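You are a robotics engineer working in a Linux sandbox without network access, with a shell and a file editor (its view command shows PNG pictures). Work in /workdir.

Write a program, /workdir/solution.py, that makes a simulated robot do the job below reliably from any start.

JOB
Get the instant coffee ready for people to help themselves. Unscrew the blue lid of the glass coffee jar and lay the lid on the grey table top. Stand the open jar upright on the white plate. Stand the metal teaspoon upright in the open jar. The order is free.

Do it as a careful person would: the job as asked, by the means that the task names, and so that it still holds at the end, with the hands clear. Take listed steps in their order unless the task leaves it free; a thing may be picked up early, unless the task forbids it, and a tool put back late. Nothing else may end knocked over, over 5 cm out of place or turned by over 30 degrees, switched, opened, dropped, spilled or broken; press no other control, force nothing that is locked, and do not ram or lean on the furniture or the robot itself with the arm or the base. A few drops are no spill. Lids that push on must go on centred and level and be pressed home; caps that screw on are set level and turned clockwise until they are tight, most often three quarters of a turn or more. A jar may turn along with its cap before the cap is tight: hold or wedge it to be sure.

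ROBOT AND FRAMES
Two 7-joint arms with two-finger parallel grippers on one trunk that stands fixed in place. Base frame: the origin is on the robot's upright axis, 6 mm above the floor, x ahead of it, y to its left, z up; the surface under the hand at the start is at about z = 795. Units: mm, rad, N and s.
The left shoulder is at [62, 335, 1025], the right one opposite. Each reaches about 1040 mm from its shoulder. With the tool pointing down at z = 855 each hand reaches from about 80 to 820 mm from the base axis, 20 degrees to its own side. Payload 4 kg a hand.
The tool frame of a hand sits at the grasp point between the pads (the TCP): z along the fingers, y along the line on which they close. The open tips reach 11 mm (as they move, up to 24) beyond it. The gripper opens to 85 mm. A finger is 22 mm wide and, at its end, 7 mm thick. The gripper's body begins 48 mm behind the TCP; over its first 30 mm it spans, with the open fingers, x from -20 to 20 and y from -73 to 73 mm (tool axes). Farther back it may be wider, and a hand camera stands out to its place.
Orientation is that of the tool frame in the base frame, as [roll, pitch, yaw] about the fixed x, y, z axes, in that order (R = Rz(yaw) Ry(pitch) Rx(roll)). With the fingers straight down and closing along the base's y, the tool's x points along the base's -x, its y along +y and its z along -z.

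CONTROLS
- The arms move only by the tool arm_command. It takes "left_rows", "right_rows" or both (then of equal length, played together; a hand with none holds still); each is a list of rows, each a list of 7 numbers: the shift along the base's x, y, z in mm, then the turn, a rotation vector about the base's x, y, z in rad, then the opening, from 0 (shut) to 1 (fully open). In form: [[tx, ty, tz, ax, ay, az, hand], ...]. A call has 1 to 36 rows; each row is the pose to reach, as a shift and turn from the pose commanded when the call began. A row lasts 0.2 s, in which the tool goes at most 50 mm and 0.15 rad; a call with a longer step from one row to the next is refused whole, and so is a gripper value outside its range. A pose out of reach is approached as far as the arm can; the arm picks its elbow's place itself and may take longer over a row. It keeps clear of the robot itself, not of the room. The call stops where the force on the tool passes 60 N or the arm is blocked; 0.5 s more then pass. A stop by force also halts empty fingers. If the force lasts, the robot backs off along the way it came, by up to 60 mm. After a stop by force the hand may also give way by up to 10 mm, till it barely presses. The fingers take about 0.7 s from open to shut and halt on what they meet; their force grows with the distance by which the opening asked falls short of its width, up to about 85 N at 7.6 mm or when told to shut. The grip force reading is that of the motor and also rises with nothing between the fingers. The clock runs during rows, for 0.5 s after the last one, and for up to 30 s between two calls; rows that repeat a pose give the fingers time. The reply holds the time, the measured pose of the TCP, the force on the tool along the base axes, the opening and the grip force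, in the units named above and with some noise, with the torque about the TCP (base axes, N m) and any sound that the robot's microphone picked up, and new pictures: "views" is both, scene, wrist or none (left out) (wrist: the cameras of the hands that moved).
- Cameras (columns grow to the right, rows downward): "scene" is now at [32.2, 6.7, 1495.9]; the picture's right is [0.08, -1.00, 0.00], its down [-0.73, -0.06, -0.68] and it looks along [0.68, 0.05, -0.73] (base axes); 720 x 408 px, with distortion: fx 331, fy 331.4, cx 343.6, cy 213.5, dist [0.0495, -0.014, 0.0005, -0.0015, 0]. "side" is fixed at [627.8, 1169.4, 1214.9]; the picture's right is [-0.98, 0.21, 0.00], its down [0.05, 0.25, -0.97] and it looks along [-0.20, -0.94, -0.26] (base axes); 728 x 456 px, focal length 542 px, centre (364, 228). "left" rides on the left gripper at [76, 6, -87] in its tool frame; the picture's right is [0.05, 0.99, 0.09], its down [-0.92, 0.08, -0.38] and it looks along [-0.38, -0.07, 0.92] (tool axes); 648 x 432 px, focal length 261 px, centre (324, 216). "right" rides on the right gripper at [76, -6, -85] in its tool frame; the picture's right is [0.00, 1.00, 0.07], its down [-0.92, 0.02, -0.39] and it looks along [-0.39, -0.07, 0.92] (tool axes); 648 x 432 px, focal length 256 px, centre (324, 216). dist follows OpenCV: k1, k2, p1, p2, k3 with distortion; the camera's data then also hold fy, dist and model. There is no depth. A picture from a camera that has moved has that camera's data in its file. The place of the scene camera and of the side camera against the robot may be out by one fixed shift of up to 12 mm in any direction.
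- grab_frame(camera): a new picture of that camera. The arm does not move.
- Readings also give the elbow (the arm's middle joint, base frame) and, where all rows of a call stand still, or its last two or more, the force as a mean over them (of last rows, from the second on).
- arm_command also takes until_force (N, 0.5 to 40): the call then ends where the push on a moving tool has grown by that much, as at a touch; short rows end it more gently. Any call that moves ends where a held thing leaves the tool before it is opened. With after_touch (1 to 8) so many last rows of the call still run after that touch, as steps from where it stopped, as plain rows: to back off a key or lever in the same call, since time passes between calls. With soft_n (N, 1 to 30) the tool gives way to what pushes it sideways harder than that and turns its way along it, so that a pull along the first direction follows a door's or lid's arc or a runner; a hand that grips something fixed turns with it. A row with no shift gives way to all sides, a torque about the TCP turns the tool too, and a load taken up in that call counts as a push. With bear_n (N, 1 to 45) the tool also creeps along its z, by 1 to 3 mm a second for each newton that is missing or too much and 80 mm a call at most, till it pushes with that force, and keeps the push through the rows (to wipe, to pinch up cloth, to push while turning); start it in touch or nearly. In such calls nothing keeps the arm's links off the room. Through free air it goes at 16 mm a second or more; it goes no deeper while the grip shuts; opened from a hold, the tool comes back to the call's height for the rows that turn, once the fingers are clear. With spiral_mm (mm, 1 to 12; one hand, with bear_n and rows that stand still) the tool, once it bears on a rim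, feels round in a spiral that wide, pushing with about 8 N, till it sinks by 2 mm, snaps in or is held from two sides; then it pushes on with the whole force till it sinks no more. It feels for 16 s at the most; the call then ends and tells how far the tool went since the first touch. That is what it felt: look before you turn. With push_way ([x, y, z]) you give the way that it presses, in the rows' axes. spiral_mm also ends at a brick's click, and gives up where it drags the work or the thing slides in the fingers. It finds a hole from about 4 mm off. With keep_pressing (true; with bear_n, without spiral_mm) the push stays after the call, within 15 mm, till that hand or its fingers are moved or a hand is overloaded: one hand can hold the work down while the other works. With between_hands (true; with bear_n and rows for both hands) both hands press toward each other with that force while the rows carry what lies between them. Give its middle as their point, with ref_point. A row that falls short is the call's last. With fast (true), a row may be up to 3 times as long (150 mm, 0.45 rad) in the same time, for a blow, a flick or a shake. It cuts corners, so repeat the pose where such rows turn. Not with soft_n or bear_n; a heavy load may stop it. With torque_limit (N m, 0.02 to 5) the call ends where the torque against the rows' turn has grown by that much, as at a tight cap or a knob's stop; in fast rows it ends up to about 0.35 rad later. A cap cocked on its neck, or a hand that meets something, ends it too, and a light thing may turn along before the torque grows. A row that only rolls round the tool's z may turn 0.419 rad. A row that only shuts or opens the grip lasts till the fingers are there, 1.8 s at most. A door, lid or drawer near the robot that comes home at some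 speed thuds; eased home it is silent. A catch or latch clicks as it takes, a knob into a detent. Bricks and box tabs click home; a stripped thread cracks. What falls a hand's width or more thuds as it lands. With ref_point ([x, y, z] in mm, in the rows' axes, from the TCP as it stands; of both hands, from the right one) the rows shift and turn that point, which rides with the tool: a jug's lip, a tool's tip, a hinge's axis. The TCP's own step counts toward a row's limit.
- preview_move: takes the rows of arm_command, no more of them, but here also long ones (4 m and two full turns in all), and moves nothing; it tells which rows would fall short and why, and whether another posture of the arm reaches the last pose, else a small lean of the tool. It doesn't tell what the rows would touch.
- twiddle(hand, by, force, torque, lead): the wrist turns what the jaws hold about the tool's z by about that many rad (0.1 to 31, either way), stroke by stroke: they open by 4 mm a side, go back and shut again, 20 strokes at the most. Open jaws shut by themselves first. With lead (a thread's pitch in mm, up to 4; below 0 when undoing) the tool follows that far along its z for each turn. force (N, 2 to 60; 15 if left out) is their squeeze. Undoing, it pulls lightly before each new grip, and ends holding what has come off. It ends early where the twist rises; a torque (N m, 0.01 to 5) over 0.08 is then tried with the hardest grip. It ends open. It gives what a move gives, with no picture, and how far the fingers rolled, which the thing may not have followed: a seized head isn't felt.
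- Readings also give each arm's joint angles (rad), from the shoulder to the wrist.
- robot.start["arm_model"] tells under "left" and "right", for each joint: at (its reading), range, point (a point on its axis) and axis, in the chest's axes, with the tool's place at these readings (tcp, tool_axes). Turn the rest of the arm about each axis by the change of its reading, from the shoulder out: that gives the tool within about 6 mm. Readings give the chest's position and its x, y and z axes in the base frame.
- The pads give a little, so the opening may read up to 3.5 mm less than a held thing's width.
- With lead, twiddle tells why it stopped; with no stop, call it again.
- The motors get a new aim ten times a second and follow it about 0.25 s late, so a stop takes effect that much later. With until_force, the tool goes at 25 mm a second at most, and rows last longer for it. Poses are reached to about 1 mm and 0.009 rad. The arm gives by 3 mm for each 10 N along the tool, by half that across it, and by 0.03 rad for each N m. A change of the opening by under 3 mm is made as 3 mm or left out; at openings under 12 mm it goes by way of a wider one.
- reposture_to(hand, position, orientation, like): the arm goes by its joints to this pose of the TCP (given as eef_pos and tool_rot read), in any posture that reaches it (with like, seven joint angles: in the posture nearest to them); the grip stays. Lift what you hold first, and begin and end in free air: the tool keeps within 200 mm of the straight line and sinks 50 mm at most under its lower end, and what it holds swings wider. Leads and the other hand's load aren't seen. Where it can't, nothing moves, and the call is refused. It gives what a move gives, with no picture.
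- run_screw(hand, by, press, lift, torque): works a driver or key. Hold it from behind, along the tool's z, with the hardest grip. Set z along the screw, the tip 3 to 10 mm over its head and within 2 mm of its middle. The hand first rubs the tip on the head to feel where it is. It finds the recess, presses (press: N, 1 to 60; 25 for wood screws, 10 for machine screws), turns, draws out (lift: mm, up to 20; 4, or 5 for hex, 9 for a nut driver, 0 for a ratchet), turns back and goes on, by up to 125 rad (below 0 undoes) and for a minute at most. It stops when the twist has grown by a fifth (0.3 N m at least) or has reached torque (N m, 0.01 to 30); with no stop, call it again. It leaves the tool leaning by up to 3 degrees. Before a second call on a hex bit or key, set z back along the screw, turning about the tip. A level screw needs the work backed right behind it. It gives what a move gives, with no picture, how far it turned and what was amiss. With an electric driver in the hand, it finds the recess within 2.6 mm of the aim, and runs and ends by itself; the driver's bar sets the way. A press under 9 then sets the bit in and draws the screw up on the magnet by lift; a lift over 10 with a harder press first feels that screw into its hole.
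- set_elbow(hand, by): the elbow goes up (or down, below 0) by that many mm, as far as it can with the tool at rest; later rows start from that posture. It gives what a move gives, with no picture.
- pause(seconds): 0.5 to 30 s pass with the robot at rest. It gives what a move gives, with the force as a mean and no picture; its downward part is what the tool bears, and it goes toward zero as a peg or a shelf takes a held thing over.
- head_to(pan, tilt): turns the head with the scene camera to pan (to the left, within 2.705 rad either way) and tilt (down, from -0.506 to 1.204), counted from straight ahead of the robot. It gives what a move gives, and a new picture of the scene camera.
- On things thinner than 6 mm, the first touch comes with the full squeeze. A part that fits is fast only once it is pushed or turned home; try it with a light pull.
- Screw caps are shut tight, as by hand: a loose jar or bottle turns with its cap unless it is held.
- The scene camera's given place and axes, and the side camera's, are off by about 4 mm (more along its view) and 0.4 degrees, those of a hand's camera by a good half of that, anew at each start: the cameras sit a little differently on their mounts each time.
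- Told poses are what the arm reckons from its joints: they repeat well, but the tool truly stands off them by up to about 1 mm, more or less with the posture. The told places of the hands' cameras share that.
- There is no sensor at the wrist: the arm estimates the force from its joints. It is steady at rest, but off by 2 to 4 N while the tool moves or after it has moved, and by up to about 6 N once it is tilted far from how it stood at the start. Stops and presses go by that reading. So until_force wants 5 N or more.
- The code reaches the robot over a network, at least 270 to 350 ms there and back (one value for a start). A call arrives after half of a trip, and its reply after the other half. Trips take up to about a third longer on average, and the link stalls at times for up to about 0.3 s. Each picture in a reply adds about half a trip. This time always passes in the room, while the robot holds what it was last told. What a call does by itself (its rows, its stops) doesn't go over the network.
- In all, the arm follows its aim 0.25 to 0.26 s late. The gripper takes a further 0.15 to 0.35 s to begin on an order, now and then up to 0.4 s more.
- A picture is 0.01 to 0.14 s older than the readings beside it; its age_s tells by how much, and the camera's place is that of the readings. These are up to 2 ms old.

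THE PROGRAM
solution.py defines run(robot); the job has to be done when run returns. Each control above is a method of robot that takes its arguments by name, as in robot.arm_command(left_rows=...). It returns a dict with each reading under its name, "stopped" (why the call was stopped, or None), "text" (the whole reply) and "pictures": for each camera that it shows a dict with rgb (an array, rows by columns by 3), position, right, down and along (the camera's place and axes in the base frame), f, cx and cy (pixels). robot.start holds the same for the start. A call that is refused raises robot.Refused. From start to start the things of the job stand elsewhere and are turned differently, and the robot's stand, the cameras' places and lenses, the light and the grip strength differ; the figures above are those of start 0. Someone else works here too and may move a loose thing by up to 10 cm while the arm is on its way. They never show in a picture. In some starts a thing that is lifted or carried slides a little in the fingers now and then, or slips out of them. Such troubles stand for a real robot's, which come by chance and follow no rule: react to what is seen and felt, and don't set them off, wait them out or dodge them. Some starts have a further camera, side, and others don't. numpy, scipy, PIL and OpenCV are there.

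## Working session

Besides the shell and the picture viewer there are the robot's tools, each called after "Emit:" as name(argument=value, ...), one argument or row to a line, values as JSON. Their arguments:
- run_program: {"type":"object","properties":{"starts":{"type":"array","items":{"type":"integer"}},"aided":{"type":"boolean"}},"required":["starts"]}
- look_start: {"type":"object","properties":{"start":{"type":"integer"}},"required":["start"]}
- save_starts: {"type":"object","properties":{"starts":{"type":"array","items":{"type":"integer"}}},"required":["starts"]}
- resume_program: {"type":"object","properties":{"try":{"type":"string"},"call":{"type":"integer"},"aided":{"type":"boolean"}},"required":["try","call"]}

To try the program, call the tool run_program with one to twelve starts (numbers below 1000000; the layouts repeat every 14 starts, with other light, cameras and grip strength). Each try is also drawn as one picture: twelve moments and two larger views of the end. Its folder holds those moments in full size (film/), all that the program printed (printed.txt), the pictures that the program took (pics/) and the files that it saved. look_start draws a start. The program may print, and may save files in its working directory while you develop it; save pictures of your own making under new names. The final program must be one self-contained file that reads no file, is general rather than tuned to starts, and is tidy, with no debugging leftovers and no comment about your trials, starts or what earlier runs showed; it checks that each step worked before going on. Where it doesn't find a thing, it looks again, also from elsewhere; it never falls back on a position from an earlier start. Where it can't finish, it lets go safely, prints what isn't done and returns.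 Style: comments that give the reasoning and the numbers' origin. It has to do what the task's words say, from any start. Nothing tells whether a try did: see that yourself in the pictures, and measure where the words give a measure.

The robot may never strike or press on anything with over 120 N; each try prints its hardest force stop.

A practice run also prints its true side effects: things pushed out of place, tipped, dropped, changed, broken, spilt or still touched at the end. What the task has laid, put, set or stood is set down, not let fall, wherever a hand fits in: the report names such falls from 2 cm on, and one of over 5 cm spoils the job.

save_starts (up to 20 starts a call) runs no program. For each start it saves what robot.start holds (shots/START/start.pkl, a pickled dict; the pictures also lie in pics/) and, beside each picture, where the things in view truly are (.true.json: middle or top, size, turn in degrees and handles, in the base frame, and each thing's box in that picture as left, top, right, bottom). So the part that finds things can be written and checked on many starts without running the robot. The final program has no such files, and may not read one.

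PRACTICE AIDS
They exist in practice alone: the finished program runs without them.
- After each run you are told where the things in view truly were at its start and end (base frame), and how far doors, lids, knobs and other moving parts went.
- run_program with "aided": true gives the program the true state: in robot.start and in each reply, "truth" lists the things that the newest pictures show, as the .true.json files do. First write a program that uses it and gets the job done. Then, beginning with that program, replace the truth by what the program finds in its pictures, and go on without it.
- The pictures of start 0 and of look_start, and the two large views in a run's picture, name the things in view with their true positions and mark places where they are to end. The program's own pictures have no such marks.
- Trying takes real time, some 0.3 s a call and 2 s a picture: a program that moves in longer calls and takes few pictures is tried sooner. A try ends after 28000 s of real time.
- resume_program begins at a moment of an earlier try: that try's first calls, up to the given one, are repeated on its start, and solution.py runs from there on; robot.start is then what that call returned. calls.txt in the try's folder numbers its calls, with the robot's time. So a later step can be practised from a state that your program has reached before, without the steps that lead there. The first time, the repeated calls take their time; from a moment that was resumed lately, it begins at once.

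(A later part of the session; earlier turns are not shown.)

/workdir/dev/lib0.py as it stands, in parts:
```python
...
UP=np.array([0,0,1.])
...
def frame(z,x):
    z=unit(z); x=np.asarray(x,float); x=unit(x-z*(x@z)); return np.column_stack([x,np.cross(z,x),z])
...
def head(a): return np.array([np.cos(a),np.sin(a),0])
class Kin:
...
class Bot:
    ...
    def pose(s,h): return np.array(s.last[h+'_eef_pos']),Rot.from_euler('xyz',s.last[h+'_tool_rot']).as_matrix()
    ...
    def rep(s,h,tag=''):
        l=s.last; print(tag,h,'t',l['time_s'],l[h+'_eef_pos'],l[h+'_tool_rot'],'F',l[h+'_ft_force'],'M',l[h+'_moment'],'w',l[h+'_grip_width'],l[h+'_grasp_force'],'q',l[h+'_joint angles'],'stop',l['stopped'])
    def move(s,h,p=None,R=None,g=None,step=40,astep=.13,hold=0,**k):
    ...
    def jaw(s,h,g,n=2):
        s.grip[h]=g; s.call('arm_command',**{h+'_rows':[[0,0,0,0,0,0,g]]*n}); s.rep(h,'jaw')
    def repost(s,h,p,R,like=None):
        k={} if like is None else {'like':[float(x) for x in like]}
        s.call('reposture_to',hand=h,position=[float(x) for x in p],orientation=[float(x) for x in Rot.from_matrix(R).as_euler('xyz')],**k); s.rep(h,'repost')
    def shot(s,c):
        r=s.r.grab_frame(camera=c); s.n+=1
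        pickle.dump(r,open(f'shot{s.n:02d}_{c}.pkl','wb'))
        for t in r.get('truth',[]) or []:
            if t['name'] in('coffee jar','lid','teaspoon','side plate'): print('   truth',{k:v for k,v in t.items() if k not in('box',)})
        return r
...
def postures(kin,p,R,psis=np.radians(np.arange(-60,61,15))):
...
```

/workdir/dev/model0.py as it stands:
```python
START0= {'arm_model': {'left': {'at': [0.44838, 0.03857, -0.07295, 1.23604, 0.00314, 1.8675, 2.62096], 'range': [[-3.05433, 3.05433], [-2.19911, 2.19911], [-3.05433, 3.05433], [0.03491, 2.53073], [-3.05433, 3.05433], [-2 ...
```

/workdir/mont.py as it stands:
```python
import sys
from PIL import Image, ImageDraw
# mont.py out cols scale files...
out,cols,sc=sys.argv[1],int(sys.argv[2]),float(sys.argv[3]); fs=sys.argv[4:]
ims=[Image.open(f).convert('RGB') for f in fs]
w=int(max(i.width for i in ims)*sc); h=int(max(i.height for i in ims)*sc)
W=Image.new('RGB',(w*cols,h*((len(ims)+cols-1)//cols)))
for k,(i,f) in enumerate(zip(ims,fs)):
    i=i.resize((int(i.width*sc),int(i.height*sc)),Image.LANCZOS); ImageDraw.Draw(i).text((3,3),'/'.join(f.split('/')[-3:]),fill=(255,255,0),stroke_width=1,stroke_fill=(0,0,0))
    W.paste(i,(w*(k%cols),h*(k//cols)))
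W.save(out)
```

Emit:
resume_program(
  try="003_start0",
  call=45,
  aided=true,
)

```text
start 0: the program ran to its end; ended at 115 s after 10 calls; force stops 0; side effects: coffee jar is still touched; coffee jar/cap is still touched; picture: runs/006_start0/film.png
truly, at the start (base frame, mm): coffee jar middle [738.0, 64.0, 876.0], turned -178.0 degrees; sorting table top top [524.0, 60.0, 795.0], turned -85.0 degrees; side plate middle [694.0, 361.0, 804.0], turned 163.0 degrees; teaspoon middle [661.0, -61.0, 802.0], turned 92.0 degrees; original contract middle [461.0, -126.0, 796.0], turned -76.0 degrees; requisition form middle [394.0, 180.0, 795.0], its own corners [[253.0, 287.0, 795.0], [255.0, 71.0, 795.0], [534.0, 74.0, 795.0], [532.0, 290.0, 795.0]], 100% lying open; lid middle [738.0, 64.0, 948.0], turned -178.0 degrees
truly, at the end (base frame, mm): coffee jar middle [610.0, 29.0, 877.0], turned -179.0 degrees; sorting table top top [524.0, 60.0, 795.0], turned -85.0 degrees; side plate middle [694.0, 361.0, 804.0], turned 163.0 degrees; teaspoon middle [661.0, -61.0, 802.0], turned 92.0 degrees; lid middle [611.0, 28.0, 958.0], turned 175.0 degrees; original contract middle [461.0, -126.0, 796.0], turned -76.0 degrees; requisition form middle [394.0, 180.0, 795.0], its own corners [[253.0, 287.0, 795.0], [255.0, 71.0, 795.0], [534.0, 74.0, 795.0], [532.0, 290.0, 795.0]], 100% lying open; mug middle [681.0, -306.0, 842.0], turned -92.0 degrees
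 76.3
left_joint angles: [-0.005, 1.065, -0.162, 2.014, 0.923, -1.241, 0.04]
left_elbow: [428.0, 337.1, 1228.9]
right_eef_pos: [610.3, 27.9, 966.8]
right_tool_rot: [3.135, -0.016, -2.719]
right_ft_force: [-0.2, 0.2, -0.6]
right_moment: [-0.07, -0.06, -0.07]
right_grip_width: 64.7
right_grasp_force: 77.3
right_joint angles: [0.442, 1.016, -0.565, 0.546, 0.463, 1.66, 2.84]
right_elbow: [385.1, -184.2, 1249.0]
chest position: [0.1, -0.0, 1024.8]
chest axes: [[1.0, 0.0, -0.0001], [0.0, 1.0, 0.0], [0.0001, 0.0, 1.0]]
head pan, tilt: [0.077, 0.826]
fingers rolled: -6.109
strokes: 3
stopped: it has come off its thread and is still held
   truth {'name': 'coffee jar', 'centre': [610.0, 29.0, 877.0], 'size': [80.0, 80.0, 163.0], 'yaw': -179.0, 'tilt': 0, 'foot_top_z': [795.0, 959.0]}
   truth {'name': 'side plate', 'centre': [694.0, 361.0, 804.0], 'size': [200.0, 197.0, 20.0], 'yaw': 163.0, 'tilt': 0, 'foot_top_z': [794.0, 814.0]}
   truth {'name': 'teaspoon', 'centre': [661.0, -61.0, 802.0], 'size': [140.0, 29.0, 14.0], 'yaw': 92.0, 'tilt': 0, 'foot_top_z': [794.0, 809.0], 'handles': [[662.0, -81.0, 801.0]]}
   truth {'name': 'lid', 'centre': [611.0, 28.0, 958.0], 'size': [66.0, 65.0, 26.0], 'yaw': 175.0, 'tilt': 0, 'foot_top_z': [944.0, 971.0]}
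   truth {'name': 'coffee jar', 'centre': [610.0, 29.0, 877.0], 'size': [80.0, 80.0, 163.0], 'yaw': -179.0, 'tilt': 0, 'foot_top_z': [795.0, 959.0]}
   truth {'name': 'side plate', 'centre': [694.0, 361.0, 804.0], 'size': [200.0, 197.0, 20.0], 'yaw': 163.0, 'tilt': 0, 'foot_top_z': [794.0, 814.0]}
   truth {'name': 'teaspoon', 'centre': [661.0, -61.0, 802.0], 'size': [140.0, 29.0, 14.0], 'yaw': 92.0, 'tilt': 0, 'foot_top_z': [794.0, 809.0], 'handles': [[662.0, -81.0, 801.0]]}
   truth {'name': 'lid', 'centre': [611.0, 28.0, 958.0], 'size': [66.0, 65.0, 26.0], 'yaw': 175.0, 'tilt': 0, 'foot_top_z': [945.0, 971.0]}
   truth {'name': 'coffee jar', 'centre': [610.0, 29.0, 877.0], 'size': [80.0, 80.0, 163.0], 'yaw': -179.0, 'tilt': 0, 'foot_top_z': [795.0, 959.0]}
   truth {'name': 'side plate', 'centre': [694.0, 361.0, 804.0], 'size': [200.0, 197.0, 20.0], 'yaw': 163.0, 'tilt': 0, 'foot_top_z': [794.0, 814.0]}
   truth {'name': 'teaspoon', 'centre': [661.0, -61.0, 802.0], 'size': [140.0, 29.0, 14.0], 'yaw': 92.0, 'tilt': 0, 'foot_top_z': [794.0, 809.0], 'handles': [[662.0, -81.0, 801.0]]}
   truth {'name': 'lid', 'centre': [611.0, 28.0, 958.0], 'size': [66.0, 65.0, 26.0], 'yaw': 175.0, 'tilt': 0, 'foot_top_z': [945.0, 971.0]}
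```

```bash
cd /workdir/dev; head -c 1500 ../runs/006_start0/printed.txt; cat ../runs/006_start0/calls.txt | tail -12; cat > e4.py <<'E'
def run(robot):
    b=Bot(robot)
    kl=Kin(START0,'left'); kr=Kin(START0,'right')
    z0=794.5; J=np.array([610.5,29,z0])
    b.move('right',J+UP*200,step=10); b.shot('left')
    R=frame(-UP,head(-1.6))
    b.move('right',[600,-150,z0+200],frame(-UP,head(2)))
    b.move('right',[700,-190,z0+200],frame(-UP,head(1.57)))
    b.move('right',[700,-190,z0+50],frame(-UP,head(1.57)))
    b.move('right',[700,-190,z0+10],step=4,until_force=6); b.shot('right')
    b.jaw('right',1)
    b.move('right',[700,-190,z0+150]); b.shot('right')
    b.move('right',J+[-30,-60,200],frame(-UP,head(0)));b.shot('right')
    a=head(np.radians(92)); S=np.array([661,-61,z0]); G=S-40*a
    t=np.radians(20); R=frame(-UP*np.cos(t)+a*np.sin(t),-a)
    b.move('right',G+UP*200,R,g=.4)
    b.move('right',G+UP*60,R); b.shot('right')
    b.move('right',G+UP*10,R,step=4,until_force=6); b.shot('right'); b.shot('left')
    p=b.pose('right')[0]; b.move('right',[G[0],G[1],p[2]+4],R)
    b.jaw('right',0); b.shot('right'); b.shot('left')
    b.move('right',G+UP*100,R); b.shot('right'); b.shot('left')
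    t=np.radians(70); R=Rot.from_rotvec(np.cross(UP,a)*np.pi/2).as_matrix()@R
    print(R)
    b.move('right',G+[0,-60,200])
E
cat lib0.py model0.py e4.py > ../solution.py
```

```text
dict_keys(['stopped', 'text', 'time_s', 'left_eef_pos', 'left_tool_rot', 'left_ft_force', 'left_moment', 'left_grip_width', 'left_grasp_force', 'left_joint angles', 'left_elbow', 'right_eef_pos', 'right_tool_rot', 'right_ft_force', 'right_moment', 'right_grip_width', 'right_grasp_force', 'right_joint angles', 'right_elbow', "left joints allow a turn about the tool's z of", 'chest position', 'chest axes', 'head pan, tilt', 'stopped in row 8 (left hand)', 'truth', 'pictures', 'arm_model'])
move err 1.0 right t 83.2 [610.7, 29.4, 1024.0] [3.136, 0.002, 0.599] F [0.9, -0.3, -0.1] M [0.05, -0.03, -0.2] w 85.1 0.4 q [0.56, 1.009, -0.14, 0.298, 0.127, 1.84, -0.002] stop None
   truth {'name': 'coffee jar', 'centre': [611.0, 29.0, 876.0], 'size': [80.0, 80.0, 163.0], 'yaw': -179.0, 'tilt': 1, 'foot_top_z': [794.0, 958.0]}
   truth {'name': 'side plate', 'centre': [694.0, 361.0, 804.0], 'size': [200.0, 197.0, 20.0], 'yaw': 163.0, 'tilt': 0, 'foot_top_z': [794.0, 814.0]}
   truth {'name': 'teaspoon', 'centre': [661.0, -61.0, 802.0], 'size': [140.0, 29.0, 14.0], 'yaw': 92.0, 'tilt': 0, 'foot_top_z': [794.0, 809.0], 'handles': [[662.0, -81.0, 801.0]]}
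   truth {'name': 'lid', 'centre': [612.0, 29.0, 948.0], 'size': [66.0, 65.0, 26.0], 'yaw': -179.0, 'tilt': 1, 'foot_top_z': [935.0, 962.0]}
move err 1.2 right t 85.4 [612.4, 28.6, 957.1] [-3.14, -0.002, 0.597] F [0.0, -0.9, -0.2] M [0.14, -0.07, -0.01] w 85.1 0.7 q [0.532, 0.962, -0.15, 0.614, 0.12, 1.569, -0.021] stop None
   truth {'name44 77.6 s arm_command
45 80.0 s arm_command
46 83.2 s arm_command
47 83.5 s grab_frame
48 85.4 s arm_command
49 85.7 s grab_frame
50 86.2 s grab_frame
51 86.6 s grab_frame
52 113.8 s twiddle
53 114.1 s grab_frame
54 114.6 s grab_frame
55 115.0 s grab_frame
```

```bash
cd /workdir/dev; cat >> e4.py <<'E'
    R=frame(head(1.0)*np.cos(.35)-UP*np.sin(.35),UP)
    b.move('right',J-head(1.0)*100+UP*300,R); b.shot('right'); b.shot('side')
    b.move('right',J+UP*300,R); b.shot('right'); b.shot('left'); b.shot('side')
E
cat lib0.py model0.py e4.py > ../solution.py
```

```text
(no output)
```

Emit:
resume_program(
  try="006_start0",
  call=52,
  aided=true,
)

```text
start 0: the program ran to its end; ended at 159 s after 33 calls; force stops 0; side effects: coffee jar is still touched; picture: runs/007_start0/film.png
truly, at the start (base frame, mm): coffee jar middle [738.0, 64.0, 876.0], turned -178.0 degrees; sorting table top top [524.0, 60.0, 795.0], turned -85.0 degrees; side plate middle [694.0, 361.0, 804.0], turned 163.0 degrees; teaspoon middle [661.0, -61.0, 802.0], turned 92.0 degrees; original contract middle [461.0, -126.0, 796.0], turned -76.0 degrees; requisition form middle [394.0, 180.0, 795.0], its own corners [[253.0, 287.0, 795.0], [255.0, 71.0, 795.0], [534.0, 74.0, 795.0], [532.0, 290.0, 795.0]], 100% lying open; lid middle [738.0, 64.0, 948.0], turned -178.0 degrees
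truly, at the end (base frame, mm): coffee jar middle [610.0, 28.0, 877.0], turned -179.0 degrees; sorting table top top [524.0, 60.0, 795.0], turned -85.0 degrees; side plate middle [694.0, 361.0, 804.0], turned 163.0 degrees; teaspoon middle [662.0, -61.0, 802.0], turned 92.0 degrees; original contract middle [461.0, -126.0, 796.0], turned -76.0 degrees; lid middle [701.0, -190.0, 807.0], turned 62.0 degrees; requisition form middle [394.0, 180.0, 795.0], its own corners [[253.0, 287.0, 795.0], [255.0, 71.0, 795.0], [534.0, 74.0, 795.0], [532.0, 290.0, 795.0]], 100% lying open; mug middle [681.0, -306.0, 842.0], turned -92.0 degrees
te', 'centre': [694.0, 361.0, 804.0], 'size': [200.0, 197.0, 20.0], 'yaw': 163.0, 'tilt': 0, 'foot_top_z': [794.0, 814.0]}
   truth {'name': 'teaspoon', 'centre': [662.0, -61.0, 802.0], 'size': [140.0, 29.0, 14.0], 'yaw': 92.0, 'tilt': 3, 'foot_top_z': [794.0, 809.0], 'handles': [[663.0, -80.0, 801.0]]}
   truth {'name': 'lid', 'centre': [701.0, -190.0, 807.0], 'size': [66.0, 65.0, 26.0], 'yaw': 62.0, 'tilt': 0, 'foot_top_z': [794.0, 820.0]}
move err 0.9 right t 157.4 [610.0, 29.8, 1094.6] [-3.136, -1.216, 1.002] F [0.5, 1.6, 1.0] M [0.05, 0.29, -0.35] w 0.0 62.1 q [-0.469, 0.798, -1.25, 1.834, 0.003, -0.082, 0.806] stop None
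   truth {'name': 'coffee jar', 'centre': [610.0, 29.0, 877.0], 'size': [80.0, 80.0, 163.0], 'yaw': -179.0, 'tilt': 0, 'foot_top_z': [795.0, 959.0]}
   truth {'name': 'side plate', 'centre': [694.0, 361.0, 804.0], 'size': [200.0, 197.0, 20.0], 'yaw': 163.0, 'tilt': 0, 'foot_top_z': [794.0, 814.0]}
   truth {'name': 'teaspoon', 'centre': [662.0, -61.0, 802.0], 'size': [140.0, 29.0, 14.0], 'yaw': 92.0, 'tilt': 3, 'foot_top_z': [794.0, 809.0], 'handles': [[663.0, -80.0, 801.0]]}
   truth {'name': 'lid', 'centre': [701.0, -190.0, 807.0], 'size': [66.0, 65.0, 26.0], 'yaw': 62.0, 'tilt': 0, 'foot_top_z': [794.0, 820.0]}
   truth {'name': 'coffee jar', 'centre': [610.0, 28.0, 877.0], 'size': [80.0, 80.0, 163.0], 'yaw': -179.0, 'tilt': 0, 'foot_top_z': [795.0, 959.0]}
   truth {'name': 'side plate', 'centre': [694.0, 361.0, 804.0], 'size': [200.0, 197.0, 20.0], 'yaw': 163.0, 'tilt': 0, 'foot_top_z': [794.0, 814.0]}
   truth {'name': 'teaspoon', 'centre': [662.0, -61.0, 802.0], 'size': [140.0, 29.0, 14.0], 'yaw': 92.0, 'tilt': 3, 'foot_top_z': [794.0, 809.0], 'handles': [[663.0, -80.0, 801.0]]}
   truth {'name': 'lid', 'centre': [701.0, -190.0, 807.0], 'size': [66.0, 65.0, 26.0], 'yaw': 62.0, 'tilt': 0, 'foot_top_z': [794.0, 820.0]}
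   truth {'name': 'coffee jar', 'centre': [610.0, 28.0, 877.0], 'size': [80.0, 80.0, 163.0], 'yaw': -179.0, 'tilt': 0, 'foot_top_z': [795.0, 959.0]}
   truth {'name': 'side plate', 'centre': [694.0, 361.0, 804.0], 'size': [200.0, 197.0, 20.0], 'yaw': 163.0, 'tilt': 0, 'foot_top_z': [794.0, 814.0]}
   truth {'name': 'teaspoon', 'centre': [662.0, -61.0, 802.0], 'size': [140.0, 29.0, 14.0], 'yaw': 92.0, 'tilt': 3, 'foot_top_z': [794.0, 809.0], 'handles': [[663.0, -80.0, 801.0]]}
   truth {'name': 'lid', 'centre': [701.0, -190.0, 807.0], 'size': [66.0, 65.0, 26.0], 'yaw': 62.0, 'tilt': 0, 'foot_top_z': [794.0, 820.0]}
```

```bash
cd /workdir/runs/007_start0; grep -E "^(move|jaw|repost)|mean" printed.txt | cut -c1-220; cd /workdir; python3 mont.py pics/a.png 3 0.8 $(ls runs/007_start0/pics/*.png | grep -v 000_ | tail -15 | head -12)
```

```text
move err 1.1 right t 115.4 [609.4, 28.8, 994.4] [3.136, -0.016, -2.719] F [0.1, -0.1, 0.4] M [0.0, 0.0, -0.11] w 65.7 67.9 q [0.469, 1.021, -0.557, 0.435, 0.466, 1.754, 2.864] stop None
move err 0.8 right t 119.3 [600.4, -149.4, 994.8] [-3.141, -0.002, 2.002] F [-0.1, 0.1, -0.3] M [0.0, -0.05, -0.11] w 64.7 75.5 q [0.166, 0.689, -0.323, 1.063, 0.202, 1.417, 1.552] stop None
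move err 1.2 right t 120.9 [700.1, -191.0, 993.9] [3.142, 0.0, 1.571] F [0.1, 0.0, 0.0] M [-0.1, 0.15, -0.07] w 64.7 74.6 q [0.166, 0.96, -0.202, 0.506, 0.168, 1.684, 1.306] stop None
move err 1.4 right t 122.5 [700.5, -190.0, 845.8] [3.138, 0.0, 1.573] F [0.7, -0.1, -0.3] M [-0.05, 0.07, -0.11] w 64.7 74.8 q [0.141, 1.018, -0.202, 0.867, 0.182, 1.269, 1.271] stop None
move err 12.8 right t 125.3 [700.6, -189.2, 817.3] [3.14, 0.0, 1.573] F [0.5, -0.1, 0.2] M [0.06, 0.12, 0.03] w 64.7 74.7 q [0.14, 1.047, -0.201, 0.897, 0.185, 1.211, 1.265] stop stopped in row 10 (right hand): the force
jaw right t 127.4 [699.8, -189.2, 817.6] [3.14, 0.0, 1.573] F [0.6, -1.2, -0.4] M [0.2, 0.1, -0.05] w 85.1 0.0 q [0.14, 1.045, -0.201, 0.902, 0.185, 1.208, 1.264] stop None
move err 0.6 right t 129.1 [699.9, -190.6, 944.6] [3.14, 0.0, 1.573] F [-0.7, -1.2, 0.7] M [0.16, -0.14, -0.08] w 85.1 0.1 q [0.15, 0.953, -0.211, 0.681, 0.173, 1.517, 1.29] stop None
move err 1.3 right t 132.9 [580.9, -31.1, 993.3] [-3.141, -0.002, -0.007] F [1.0, 0.8, 0.3] M [-0.13, 0.15, -0.11] w 85.1 0.1 q [0.557, 0.749, 0.091, 0.916, -0.061, 1.477, -0.492] stop None
move err 0.4 right t 136.8 [662.4, -100.6, 994.6] [-3.138, 0.354, -1.531] F [-0.4, -0.3, 1.6] M [-0.07, -0.02, -0.12] w 34.3 0.1 q [0.288, 0.812, 0.237, 0.862, -0.527, 1.463, -1.604] stop None
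move err 1.2 right t 138.4 [662.4, -100.4, 855.5] [3.14, 0.351, -1.535] F [-0.5, -0.1, 1.2] M [-0.02, -0.26, -0.1] w 34.3 0.1 q [0.29, 0.92, 0.204, 1.1, -0.564, 1.148, -1.464] stop None
move err 15.5 right t 141.9 [662.2, -101.9, 820.0] [3.14, 0.347, -1.538] F [0.0, -1.4, 3.1] M [0.04, 0.13, -0.06] w 34.3 0.1 q [0.286, 0.963, 0.192, 1.129, -0.576, 1.082, -1.433] stop stopped in row 11 (right hand): the 
move err 0.8 right t 143.9 [662.1, -100.5, 823.4] [3.14, 0.349, -1.536] F [1.4, -0.1, 1.1] M [-0.06, 0.23, -0.14] w 34.3 0.0 q [0.288, 0.958, 0.194, 1.127, -0.576, 1.087, -1.436] stop None
jaw right t 145.5 [662.3, -100.6, 824.6] [-3.141, 0.349, -1.536] F [0.1, -0.6, 3.0] M [0.06, 0.02, -0.16] w 0.0 74.5 q [0.288, 0.956, 0.194, 1.126, -0.576, 1.089, -1.438] stop None
move err 7.5 right t 147.5 [662.3, -101.0, 887.0] [-3.141, 0.347, -1.536] F [1.0, 0.1, 0.7] M [-0.02, 0.2, -0.15] w 0.0 61.3 q [0.293, 0.885, 0.213, 1.065, -0.546, 1.211, -1.499] stop stopped in row 2 (right hand): the h
move err 0.9 right t 150.0 [661.8, -161.5, 995.0] [3.141, 0.349, -1.538] F [0.5, 0.5, 0.7] M [-0.08, 0.15, -0.02] w 0.0 61.7 q [0.195, 0.784, 0.23, 0.915, -0.513, 1.473, -1.513] stop None
move err 0.7 right t 155.0 [556.9, -54.7, 1094.1] [3.124, -1.227, 1.014] F [0.7, 1.5, 1.3] M [0.06, 0.28, -0.47] w 0.0 62.0 q [-0.808, 0.822, -1.461, 2.058, 0.045, -0.089, 0.846] stop None
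move err 0.9 right t 157.4 [610.0, 29.8, 1094.6] [-3.136, -1.216, 1.002] F [0.5, 1.6, 1.0] M [0.05, 0.29, -0.35] w 0.0 62.1 q [-0.469, 0.798, -1.25, 1.834, 0.003, -0.082, 0.806] stop None
```

View /workdir/pics/a.png

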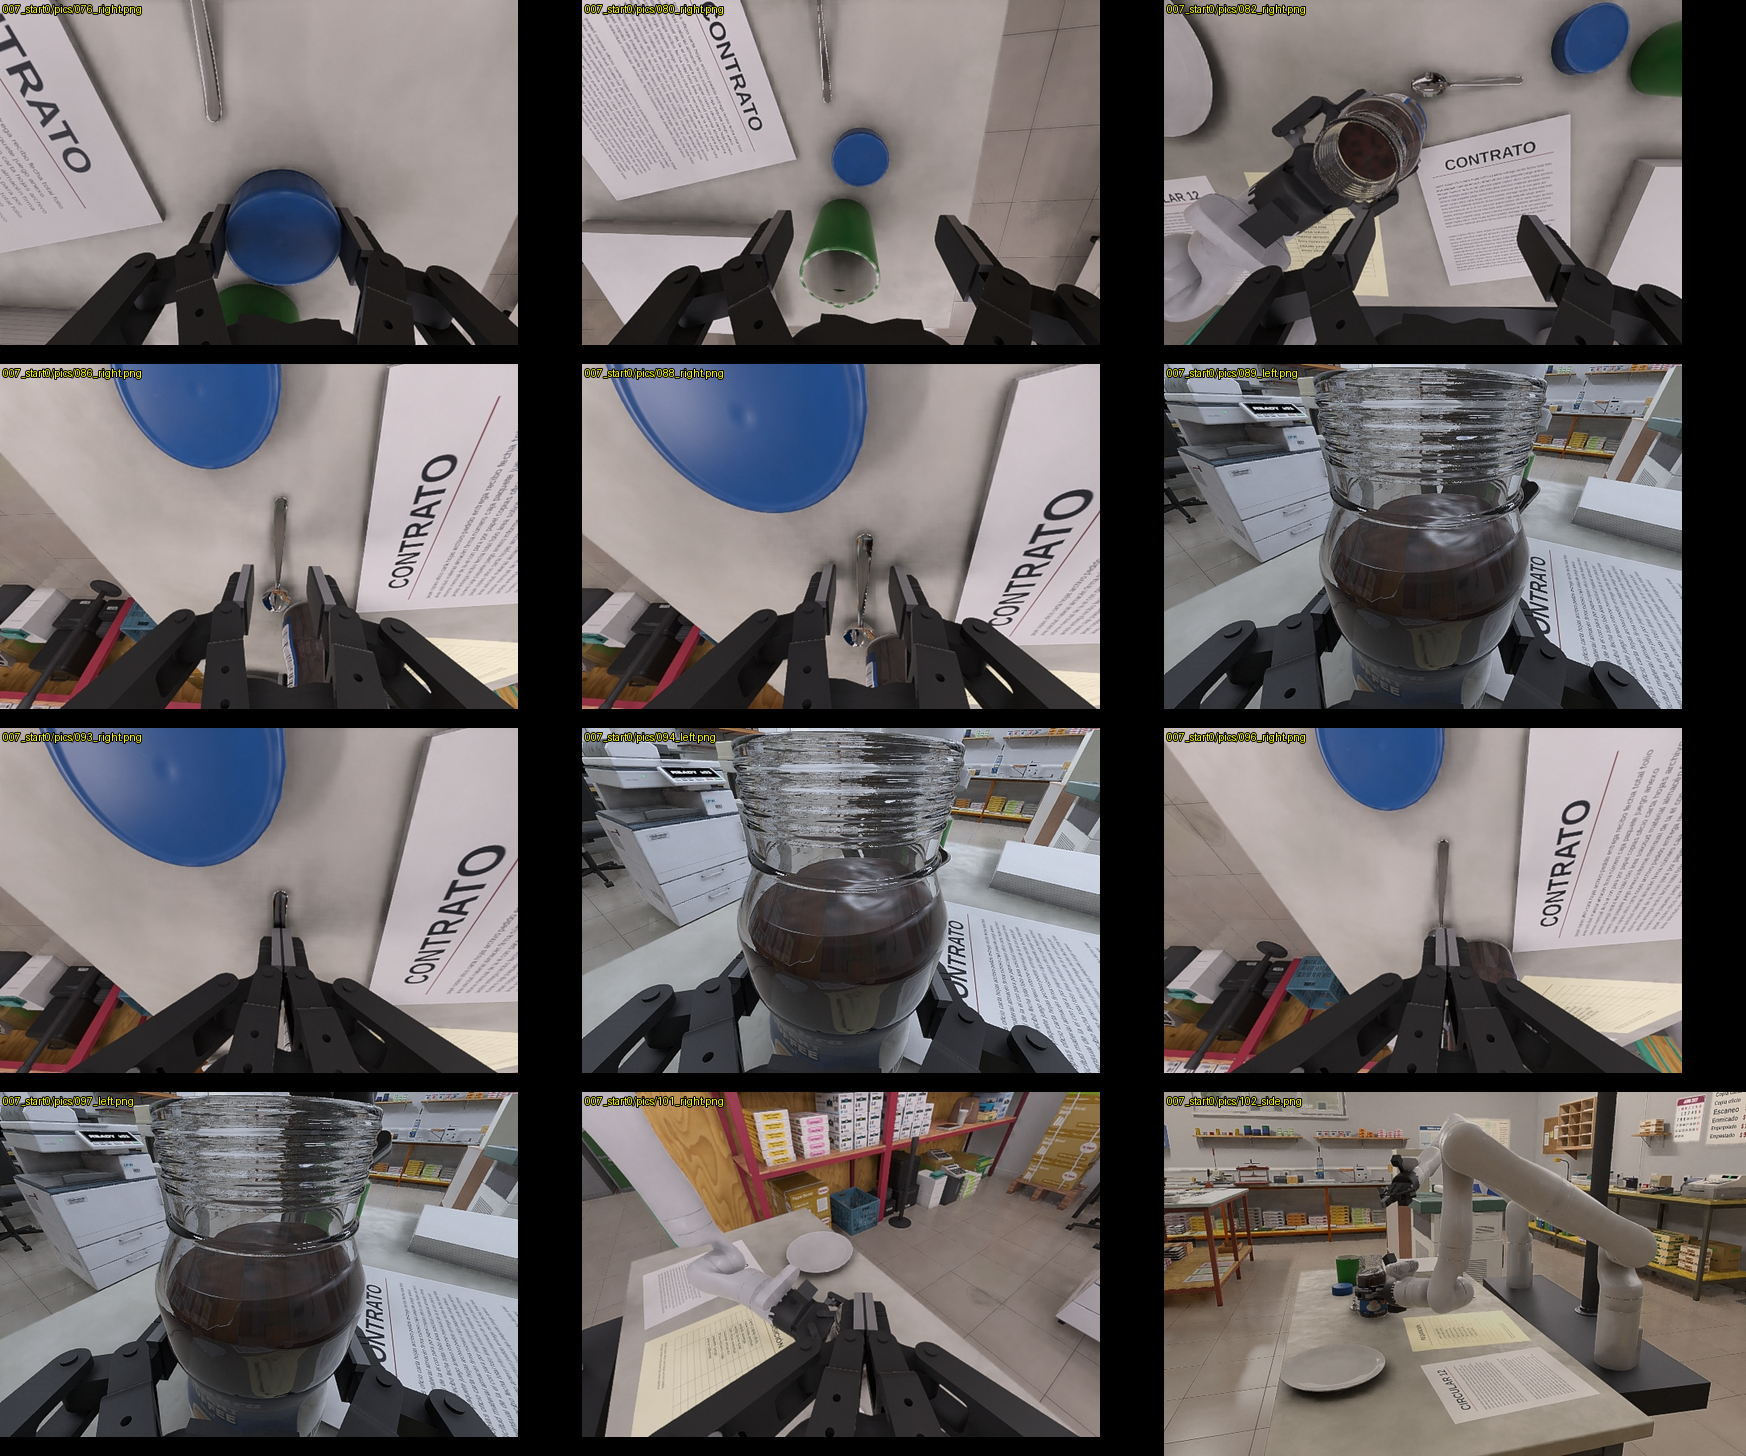

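```bash
cd /workdir/dev; sed -n 52,70p ../runs/007_start0/calls.txt; sed -i "s/if t\['name'\] in('coffee jar','lid','teaspoon','side plate')/if t['name'] in SHOW/" lib0.py; echo "SHOW=('teaspoon',)" >> lib0.py; cat > e5.py <<'E'
def run(robot):
    b=Bot(robot)
    z0=794.5; J=np.array([610.,28.5,z0])
    a=head(np.radians(92)); S=np.array([661,-61,z0]); G=S-25*a
    R=frame(-UP,-a)
    b.move('right',G+UP*200,R,g=.3)
    b.move('right',G+UP*60,R)
    b.move('right',G+UP*10,R,step=4,until_force=6)
    p=b.pose('right')[0]; b.move('right',[G[0],G[1],p[2]+2],R)
    b.jaw('right',0); b.shot('right')
    b.move('right',G+UP*100,R); b.shot('right')
    b.move('right',G+[0,-60,200])
    R=frame(head(1.0),UP)
    b.move('right',J-head(1.0)*100+UP*300,R); b.shot('right'); b.shot('side')
    P=J-head(1.0)*20
    b.move('right',P+UP*280,R); b.shot('right'); b.shot('side')
    b.move('right',P+UP*185,R,step=4,until_force=5); b.shot('right'); b.shot('left'); b.shot('side')
    b.jaw('right',.3); b.shot('right'); b.shot('left'); b.shot('side')
    b.jaw('right',1); b.shot('right');
    b.move('right',b.pose('right')[0]-head(1.0)*100); b.shot('right'); b.shot('left'); b.shot('side')
E
cat lib0.py model0.py e5.py > ../solution.py
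```

```text
52 113.8 s twiddle
53 115.4 s arm_command
54 115.7 s grab_frame
55 119.3 s arm_command
56 120.9 s arm_command
57 122.5 s arm_command
58 125.3 s arm_command
59 125.6 s grab_frame
60 127.4 s arm_command
61 129.1 s arm_command
62 129.4 s grab_frame
63 132.9 s arm_command
64 133.2 s grab_frame
65 136.8 s arm_command
66 138.4 s arm_command
67 138.7 s grab_frame
68 141.9 s arm_command
69 142.2 s grab_frame
70 142.7 s grab_frame
```

Emit:
resume_program(
  try="007_start0",
  call=63,
  aided=true,
)

```text
start 0: the program ran to its end; ended at 173 s after 29 calls; force stops 0; side effects: coffee jar is still touched; picture: runs/008_start0/film.png
truly, at the start (base frame, mm): coffee jar middle [738.0, 64.0, 876.0], turned -178.0 degrees; sorting table top top [524.0, 60.0, 795.0], turned -85.0 degrees; side plate middle [694.0, 361.0, 804.0], turned 163.0 degrees; teaspoon middle [661.0, -61.0, 802.0], turned 92.0 degrees; original contract middle [461.0, -126.0, 796.0], turned -76.0 degrees; requisition form middle [394.0, 180.0, 795.0], its own corners [[253.0, 287.0, 795.0], [255.0, 71.0, 795.0], [534.0, 74.0, 795.0], [532.0, 290.0, 795.0]], 100% lying open; lid middle [738.0, 64.0, 948.0], turned -178.0 degrees
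truly, at the end (base frame, mm): coffee jar middle [610.0, 29.0, 877.0], turned -179.0 degrees; sorting table top top [524.0, 60.0, 795.0], turned -85.0 degrees; side plate middle [694.0, 361.0, 804.0], turned 163.0 degrees; teaspoon middle [611.0, 32.0, 881.0], turned -121.0 degrees; original contract middle [461.0, -126.0, 796.0], turned -76.0 degrees; lid middle [702.0, -192.0, 807.0], turned 63.0 degrees; requisition form middle [394.0, 180.0, 795.0], its own corners [[253.0, 287.0, 795.0], [255.0, 71.0, 795.0], [534.0, 74.0, 795.0], [532.0, 290.0, 795.0]], 100% lying open; mug middle [681.0, -306.0, 842.0], turned -92.0 degrees; blank paper block middle [422.0, -409.0, 809.0], turned -89.0 degrees
, -1.571, -2.822] F [0.8, 3.3, 0.0] M [0.14, 0.17, -0.58] w 7.9 84.9 q [0.71, 1.026, 0.721, 2.096, 0.595, -1.827, -0.567] stop None
   truth {'name': 'teaspoon', 'centre': [609.0, 28.0, 955.0], 'size': [140.0, 29.0, 14.0], 'yaw': 126.0, 'tilt': 90, 'foot_top_z': [885.0, 1025.0], 'handles': [[610.0, 28.0, 974.0]]}
   truth {'name': 'teaspoon', 'centre': [609.0, 28.0, 955.0], 'size': [140.0, 29.0, 14.0], 'yaw': 125.0, 'tilt': 90, 'foot_top_z': [885.0, 1025.0], 'handles': [[610.0, 28.0, 975.0]]}
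   truth {'name': 'teaspoon', 'centre': [609.0, 28.0, 955.0], 'size': [140.0, 29.0, 14.0], 'yaw': 125.0, 'tilt': 90, 'foot_top_z': [885.0, 1025.0], 'handles': [[610.0, 28.0, 975.0]]}
jaw right t 165.9 [599.4, 11.7, 979.7] [-2.463, -1.57, 0.323] F [0.7, 3.2, 0.2] M [0.16, 0.17, -0.6] w 25.1 0.1 q [0.71, 1.026, 0.723, 2.096, 0.595, -1.827, -0.567] stop None
   truth {'name': 'teaspoon', 'centre': [611.0, 32.0, 881.0], 'size': [140.0, 29.0, 14.0], 'yaw': -121.0, 'tilt': 76, 'foot_top_z': [811.0, 951.0], 'handles': [[614.0, 37.0, 900.0]]}
   truth {'name': 'teaspoon', 'centre': [611.0, 32.0, 881.0], 'size': [140.0, 29.0, 14.0], 'yaw': -121.0, 'tilt': 76, 'foot_top_z': [811.0, 951.0], 'handles': [[614.0, 37.0, 900.0]]}
   truth {'name': 'teaspoon', 'centre': [611.0, 32.0, 881.0], 'size': [140.0, 29.0, 14.0], 'yaw': -121.0, 'tilt': 76, 'foot_top_z': [811.0, 951.0], 'handles': [[614.0, 37.0, 900.0]]}
jaw right t 169.2 [599.7, 11.7, 979.6] [-2.526, -1.571, 0.384] F [0.8, 3.2, 0.3] M [0.14, 0.17, -0.58] w 84.8 0.0 q [0.71, 1.026, 0.721, 2.096, 0.595, -1.827, -0.567] stop None
   truth {'name': 'teaspoon', 'centre': [611.0, 32.0, 881.0], 'size': [140.0, 29.0, 14.0], 'yaw': -121.0, 'tilt': 76, 'foot_top_z': [811.0, 951.0], 'handles': [[614.0, 37.0, 900.0]]}
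move err 1.2 right t 171.3 [545.7, -71.7, 980.5] [0.677, -1.57, -2.819] F [0.0, 2.6, 1.3] M [0.14, 0.28, -0.7] w 84.8 0.0 q [0.387, 0.948, 0.545, 2.295, 0.911, -1.937, -0.241] stop None
   truth {'name': 'teaspoon', 'centre': [611.0, 32.0, 881.0], 'size': [140.0, 29.0, 14.0], 'yaw': -121.0, 'tilt': 76, 'foot_top_z': [811.0, 950.0], 'handles': [[614.0, 36.0, 899.0]]}
   truth {'name': 'teaspoon', 'centre': [611.0, 32.0, 881.0], 'size': [140.0, 29.0, 14.0], 'yaw': -121.0, 'tilt': 76, 'foot_top_z': [811.0, 950.0], 'handles': [[614.0, 37.0, 899.0]]}
   truth {'name': 'teaspoon', 'centre': [611.0, 32.0, 881.0], 'size': [140.0, 29.0, 14.0], 'yaw': -121.0, 'tilt': 76, 'foot_top_z': [811.0, 950.0], 'handles': [[614.0, 37.0, 899.0]]}
```

```bash
cd /workdir/dev; grep -E "^(move|jaw|repost)|truth" ../runs/008_start0/printed.txt | cut -c1-200 | head -14; cat > e6.py <<'E'
def run(robot):
    b=Bot(robot); kl=Kin(robot.start,'left'); kr=Kin(robot.start,'right')
    z0=794.5; J=np.array([610.,28.5,z0])
    b.jaw('left',1); b.move('left',b.pose('left')[0]-head(-1)*90); b.move('left',b.pose('left')[0]+UP*200)
    a=head(np.radians(92)); S=np.array([661,-61,z0]); G=S-8*a
    R=frame(-UP,-a)
    b.move('right',G+UP*200,R,g=.3)
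    b.move('right',G+UP*40,R)
    b.move('right',G+UP*10,R,step=2,until_force=6)
    p=b.pose('right')[0]; b.move('right',[G[0],G[1],p[2]+2],R)
    b.jaw('right',0); b.shot('right')
    b.move('right',G+UP*100,R); b.shot('right')
    b.move('right',G+[0,-100,200])
    d=head(0.9); RA=frame(d,UP); H=np.array([540,-80,z0+200]); pa=H-15*d
    b.repost('right',pa,RA,postures(kr,pa,RA)[0]); b.shot('right')
    RB=frame(-UP,head(0.9-np.pi/2)); pb=H+UP*120
    b.repost('left',pb+[0,200,0],RB,postures(kl,pb+[0,200,0],RB)[0])
    H=np.array([520,0,z0+170]); pa=H-15*d; pb=H+UP*110
    b.move('right',pa,RA)
    b.move('left',pb,RB,g=.5); b.shot('left'); b.shot('right'); b.shot('side')
    b.jaw('left',0)
    b.move('left',H+UP*60,RB,step=2,until_force=5); b.shot('left'); b.shot('right')
    p=b.pose('left')[0]; b.move('left',p+UP*5); b.jaw('left',.4); b.move('left',p-UP*18,step=8); b.shot('left'); b.shot('right')
    b.jaw('left',0); b.shot('left'); b.rep('right'); b.jaw('right',.5); b.rep('left')
    b.move('right',pa-60*d,step=15); b.shot('left'); b.shot('right')
    b.move('right',pa+[0,-200,0]); b.shot('right')
    b.move('left',[520,0,z0+330]); b.shot('left')
    b.move('left',J+UP*325); b.shot('left'); b.shot('right'); b.shot('side')
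E
cat lib0.py e6.py > ../solution.py
```

```text
move err 0.8 right t 136.3 [661.5, -85.9, 993.8] [3.142, 0.004, -1.539] F [0.5, -0.8, -0.9] M [0.1, 0.13, 0.05] w 26.1 0.0 q [0.482, 0.925, 0.374, 0.585, -0.302, 1.662, -1.815] stop None
move err 0.7 right t 138.1 [661.8, -85.9, 855.2] [-3.142, 0.005, -1.536] F [0.4, 0.5, 0.4] M [-0.03, 0.17, -0.02] w 26.1 0.0 q [0.515, 0.988, 0.354, 0.909, -0.311, 1.285, -1.761] stop None
move err 13.9 right t 141.2 [662.4, -85.7, 818.4] [-3.141, -0.005, -1.536] F [0.0, -0.1, 1.6] M [-0.07, 0.12, -0.07] w 26.1 0.0 q [0.52, 1.031, 0.351, 0.942, -0.314, 1.216, -1.758] stop stopped in row
move err 0.4 right t 142.2 [662.0, -86.4, 820.5] [-3.141, 0.003, -1.536] F [-0.2, -0.3, -0.5] M [-0.09, 0.06, -0.11] w 26.1 0.1 q [0.517, 1.025, 0.347, 0.946, -0.318, 1.215, -1.752] stop None
jaw right t 144.0 [661.8, -86.0, 820.3] [3.14, 0.003, -1.536] F [0.1, 0.4, -0.2] M [-0.16, 0.09, -0.1] w 7.9 84.8 q [0.517, 1.025, 0.346, 0.946, -0.319, 1.215, -1.752] stop None
   truth {'name': 'teaspoon', 'centre': [661.0, -61.0, 802.0], 'size': [140.0, 29.0, 14.0], 'yaw': 92.0, 'tilt': 0, 'foot_top_z': [794.0, 809.0], 'handles': [[662.0, -80.0, 801.0]]}
move err 1.2 right t 146.5 [661.8, -86.5, 893.4] [3.138, -0.003, -1.536] F [0.2, 0.0, -1.7] M [-0.01, 0.05, 0.09] w 7.9 84.8 q [0.511, 0.962, 0.361, 0.838, -0.297, 1.386, -1.777] stop None
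   truth {'name': 'teaspoon', 'centre': [661.0, -62.0, 875.0], 'size': [140.0, 29.0, 14.0], 'yaw': 92.0, 'tilt': 0, 'foot_top_z': [867.0, 882.0], 'handles': [[662.0, -81.0, 874.0]]}
move err 0.4 right t 148.3 [661.7, -146.0, 994.9] [3.138, -0.002, -1.536] F [0.6, 0.0, -0.9] M [-0.03, 0.11, -0.01] w 7.9 84.4 q [0.417, 0.855, 0.37, 0.726, -0.274, 1.597, -1.71] stop None
move err 0.9 right t 154.1 [556.4, -55.0, 1094.9] [-2.408, -1.571, 0.267] F [0.2, 3.3, 0.7] M [0.19, 0.19, -0.72] w 7.9 84.6 q [0.691, 0.7, 0.929, 2.253, 0.908, -1.812, -0.635] stop None
   truth {'name': 'teaspoon', 'centre': [567.0, -39.0, 1070.0], 'size': [140.0, 29.0, 14.0], 'yaw': 118.0, 'tilt': 90, 'foot_top_z': [1000.0, 1140.0], 'handles': [[567.0, -39.0, 1090.0]]}
   truth {'name': 'teaspoon', 'centre': [567.0, -39.0, 1070.0], 'size': [140.0, 29.0, 14.0], 'yaw': 119.0, 'tilt': 90, 'foot_top_z': [1000.0, 1140.0], 'handles': [[567.0, -39.0, 1090.0]]}
move err 0.6 right t 156.3 [598.6, 11.6, 1074.3] [0.712, -1.571, -2.852] F [0.2, 3.6, 0.5] M [0.18, 0.16, -0.74] w 7.9 84.6 q [0.782, 0.789, 0.836, 2.1, 0.719, -1.663, -0.693] stop None
   truth {'name': 'teaspoon', 'centre': [609.0, 28.0, 1050.0], 'size': [140.0, 29.0, 14.0], 'yaw': 121.0, 'tilt': 90, 'foot_top_z': [980.0, 1120.0], 'handles': [[609.0, 28.0, 1069.0]]}
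```

Emit:
resume_program(
  try="007_start0",
  call=63,
  aided=true,
)

```text
start 0: the program ran to its end; ended at 209 s after 43 calls; force stops 0; side effects: spoon is still touched; picture: runs/009_start0/film.png
truly, at the start (base frame, mm): coffee jar middle [738.0, 64.0, 876.0], turned -178.0 degrees; sorting table top top [524.0, 60.0, 795.0], turned -85.0 degrees; side plate middle [694.0, 361.0, 804.0], turned 163.0 degrees; teaspoon middle [661.0, -61.0, 802.0], turned 92.0 degrees; original contract middle [461.0, -126.0, 796.0], turned -76.0 degrees; requisition form middle [394.0, 180.0, 795.0], its own corners [[253.0, 287.0, 795.0], [255.0, 71.0, 795.0], [534.0, 74.0, 795.0], [532.0, 290.0, 795.0]], 100% lying open; lid middle [738.0, 64.0, 948.0], turned -178.0 degrees
truly, at the end (base frame, mm): coffee jar middle [610.0, 29.0, 876.0], turned -179.0 degrees; sorting table top top [524.0, 60.0, 795.0], turned -85.0 degrees; side plate middle [694.0, 361.0, 804.0], turned 163.0 degrees; teaspoon middle [586.0, 17.0, 1047.0], turned 177.0 degrees; original contract middle [461.0, -126.0, 796.0], turned -76.0 degrees; mug middle [681.0, -306.0, 842.0], turned -92.0 degrees; lid middle [702.0, -192.0, 807.0], turned 63.0 degrees; blank paper block middle [422.0, -409.0, 809.0], turned -89.0 degrees; requisition form middle [394.0, 180.0, 795.0], its own corners [[253.0, 287.0, 795.0], [255.0, 71.0, 795.0], [534.0, 74.0, 795.0], [532.0, 290.0, 795.0]], 100% lying open
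, 0.0] M [0.32, 0.2, -0.81] w 6.9 83.0 q [0.154, 0.972, -0.157, 2.429, 0.656, -1.695, 0.257] stop None
jaw right t 195.6 [508.4, -14.8, 962.1] [0.625, -1.571, -2.866] F [0.2, 2.4, 1.2] M [0.14, 0.36, -0.69] w 42.9 0.1 q [0.152, 0.97, -0.157, 2.431, 0.656, -1.691, 0.257] stop None
 left t 195.6 [519.7, -0.2, 1024.8] [3.141, 0.003, -0.672] F [-0.5, -0.7, -0.8] M [0.19, -0.09, 0.09] w 2.6 78.8 q [0.599, 0.649, -0.047, 1.005, 0.03, 1.492, 0.033] stop None
move err 4.0 right t 201.4 [476.6, -56.4, 964.4] [0.885, -1.571, -3.121] F [0.5, 2.8, -0.6] M [0.35, 0.22, -0.71] w 42.9 0.1 q [-0.707, 1.883, -1.44, 2.527, 0.147, -0.922, 1.798] stop None
   truth {'name': 'teaspoon', 'centre': [516.0, -5.0, 954.0], 'size': [140.0, 29.0, 14.0], 'yaw': -142.0, 'tilt': 89, 'foot_top_z': [885.0, 1024.0], 'handles': [[516.0, -4.0, 974.0]]}
   truth {'name': 'teaspoon', 'centre': [516.0, -5.0, 954.0], 'size': [140.0, 29.0, 14.0], 'yaw': -142.0, 'tilt': 89, 'foot_top_z': [885.0, 1024.0], 'handles': [[516.0, -4.0, 974.0]]}
move err 1.7 right t 203.9 [509.0, -211.9, 964.5] [0.761, -1.571, -3.004] F [0.0, 2.4, 0.0] M [0.29, 0.27, -0.75] w 42.9 0.1 q [-1.285, 1.768, -1.417, 2.351, 0.072, -0.18, 1.749] stop None
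   truth {'name': 'teaspoon', 'centre': [516.0, -5.0, 954.0], 'size': [140.0, 29.0, 14.0], 'yaw': -142.0, 'tilt': 89, 'foot_top_z': [885.0, 1024.0], 'handles': [[516.0, -4.0, 974.0]]}
move err 0.7 left t 205.8 [520.2, 0.1, 1125.2] [3.141, 0.003, -0.672] F [-0.2, -1.1, -0.7] M [0.13, -0.05, 0.03] w 2.6 78.5 q [0.606, 0.677, -0.042, 0.63, 0.028, 1.838, 0.04] stop None
   truth {'name': 'teaspoon', 'centre': [516.0, -5.0, 1053.0], 'size': [140.0, 29.0, 14.0], 'yaw': 176.0, 'tilt': 88, 'foot_top_z': [982.0, 1123.0], 'handles': [[517.0, -5.0, 1072.0]]}
move err 21.1 left t 207.7 [589.7, 22.6, 1119.1] [-3.138, -0.002, -0.668] F [0.0, 0.6, -1.9] M [-0.03, 0.05, 0.02] w 2.6 78.5 q [0.524, 0.922, -0.024, 0.154, 0.026, 2.065, 0.143] stop None
   truth {'name': 'teaspoon', 'centre': [586.0, 17.0, 1047.0], 'size': [140.0, 29.0, 14.0], 'yaw': 177.0, 'tilt': 89, 'foot_top_z': [977.0, 1118.0], 'handles': [[587.0, 17.0, 1067.0]]}
   truth {'name': 'teaspoon', 'centre': [586.0, 17.0, 1047.0], 'size': [140.0, 29.0, 14.0], 'yaw': 177.0, 'tilt': 89, 'foot_top_z': [977.0, 1118.0], 'handles': [[587.0, 17.0, 1067.0]]}
   truth {'name': 'teaspoon', 'centre': [586.0, 17.0, 1047.0], 'size': [140.0, 29.0, 14.0], 'yaw': 177.0, 'tilt': 89, 'foot_top_z': [977.0, 1118.0], 'handles': [[587.0, 17.0, 1067.0]]}
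```

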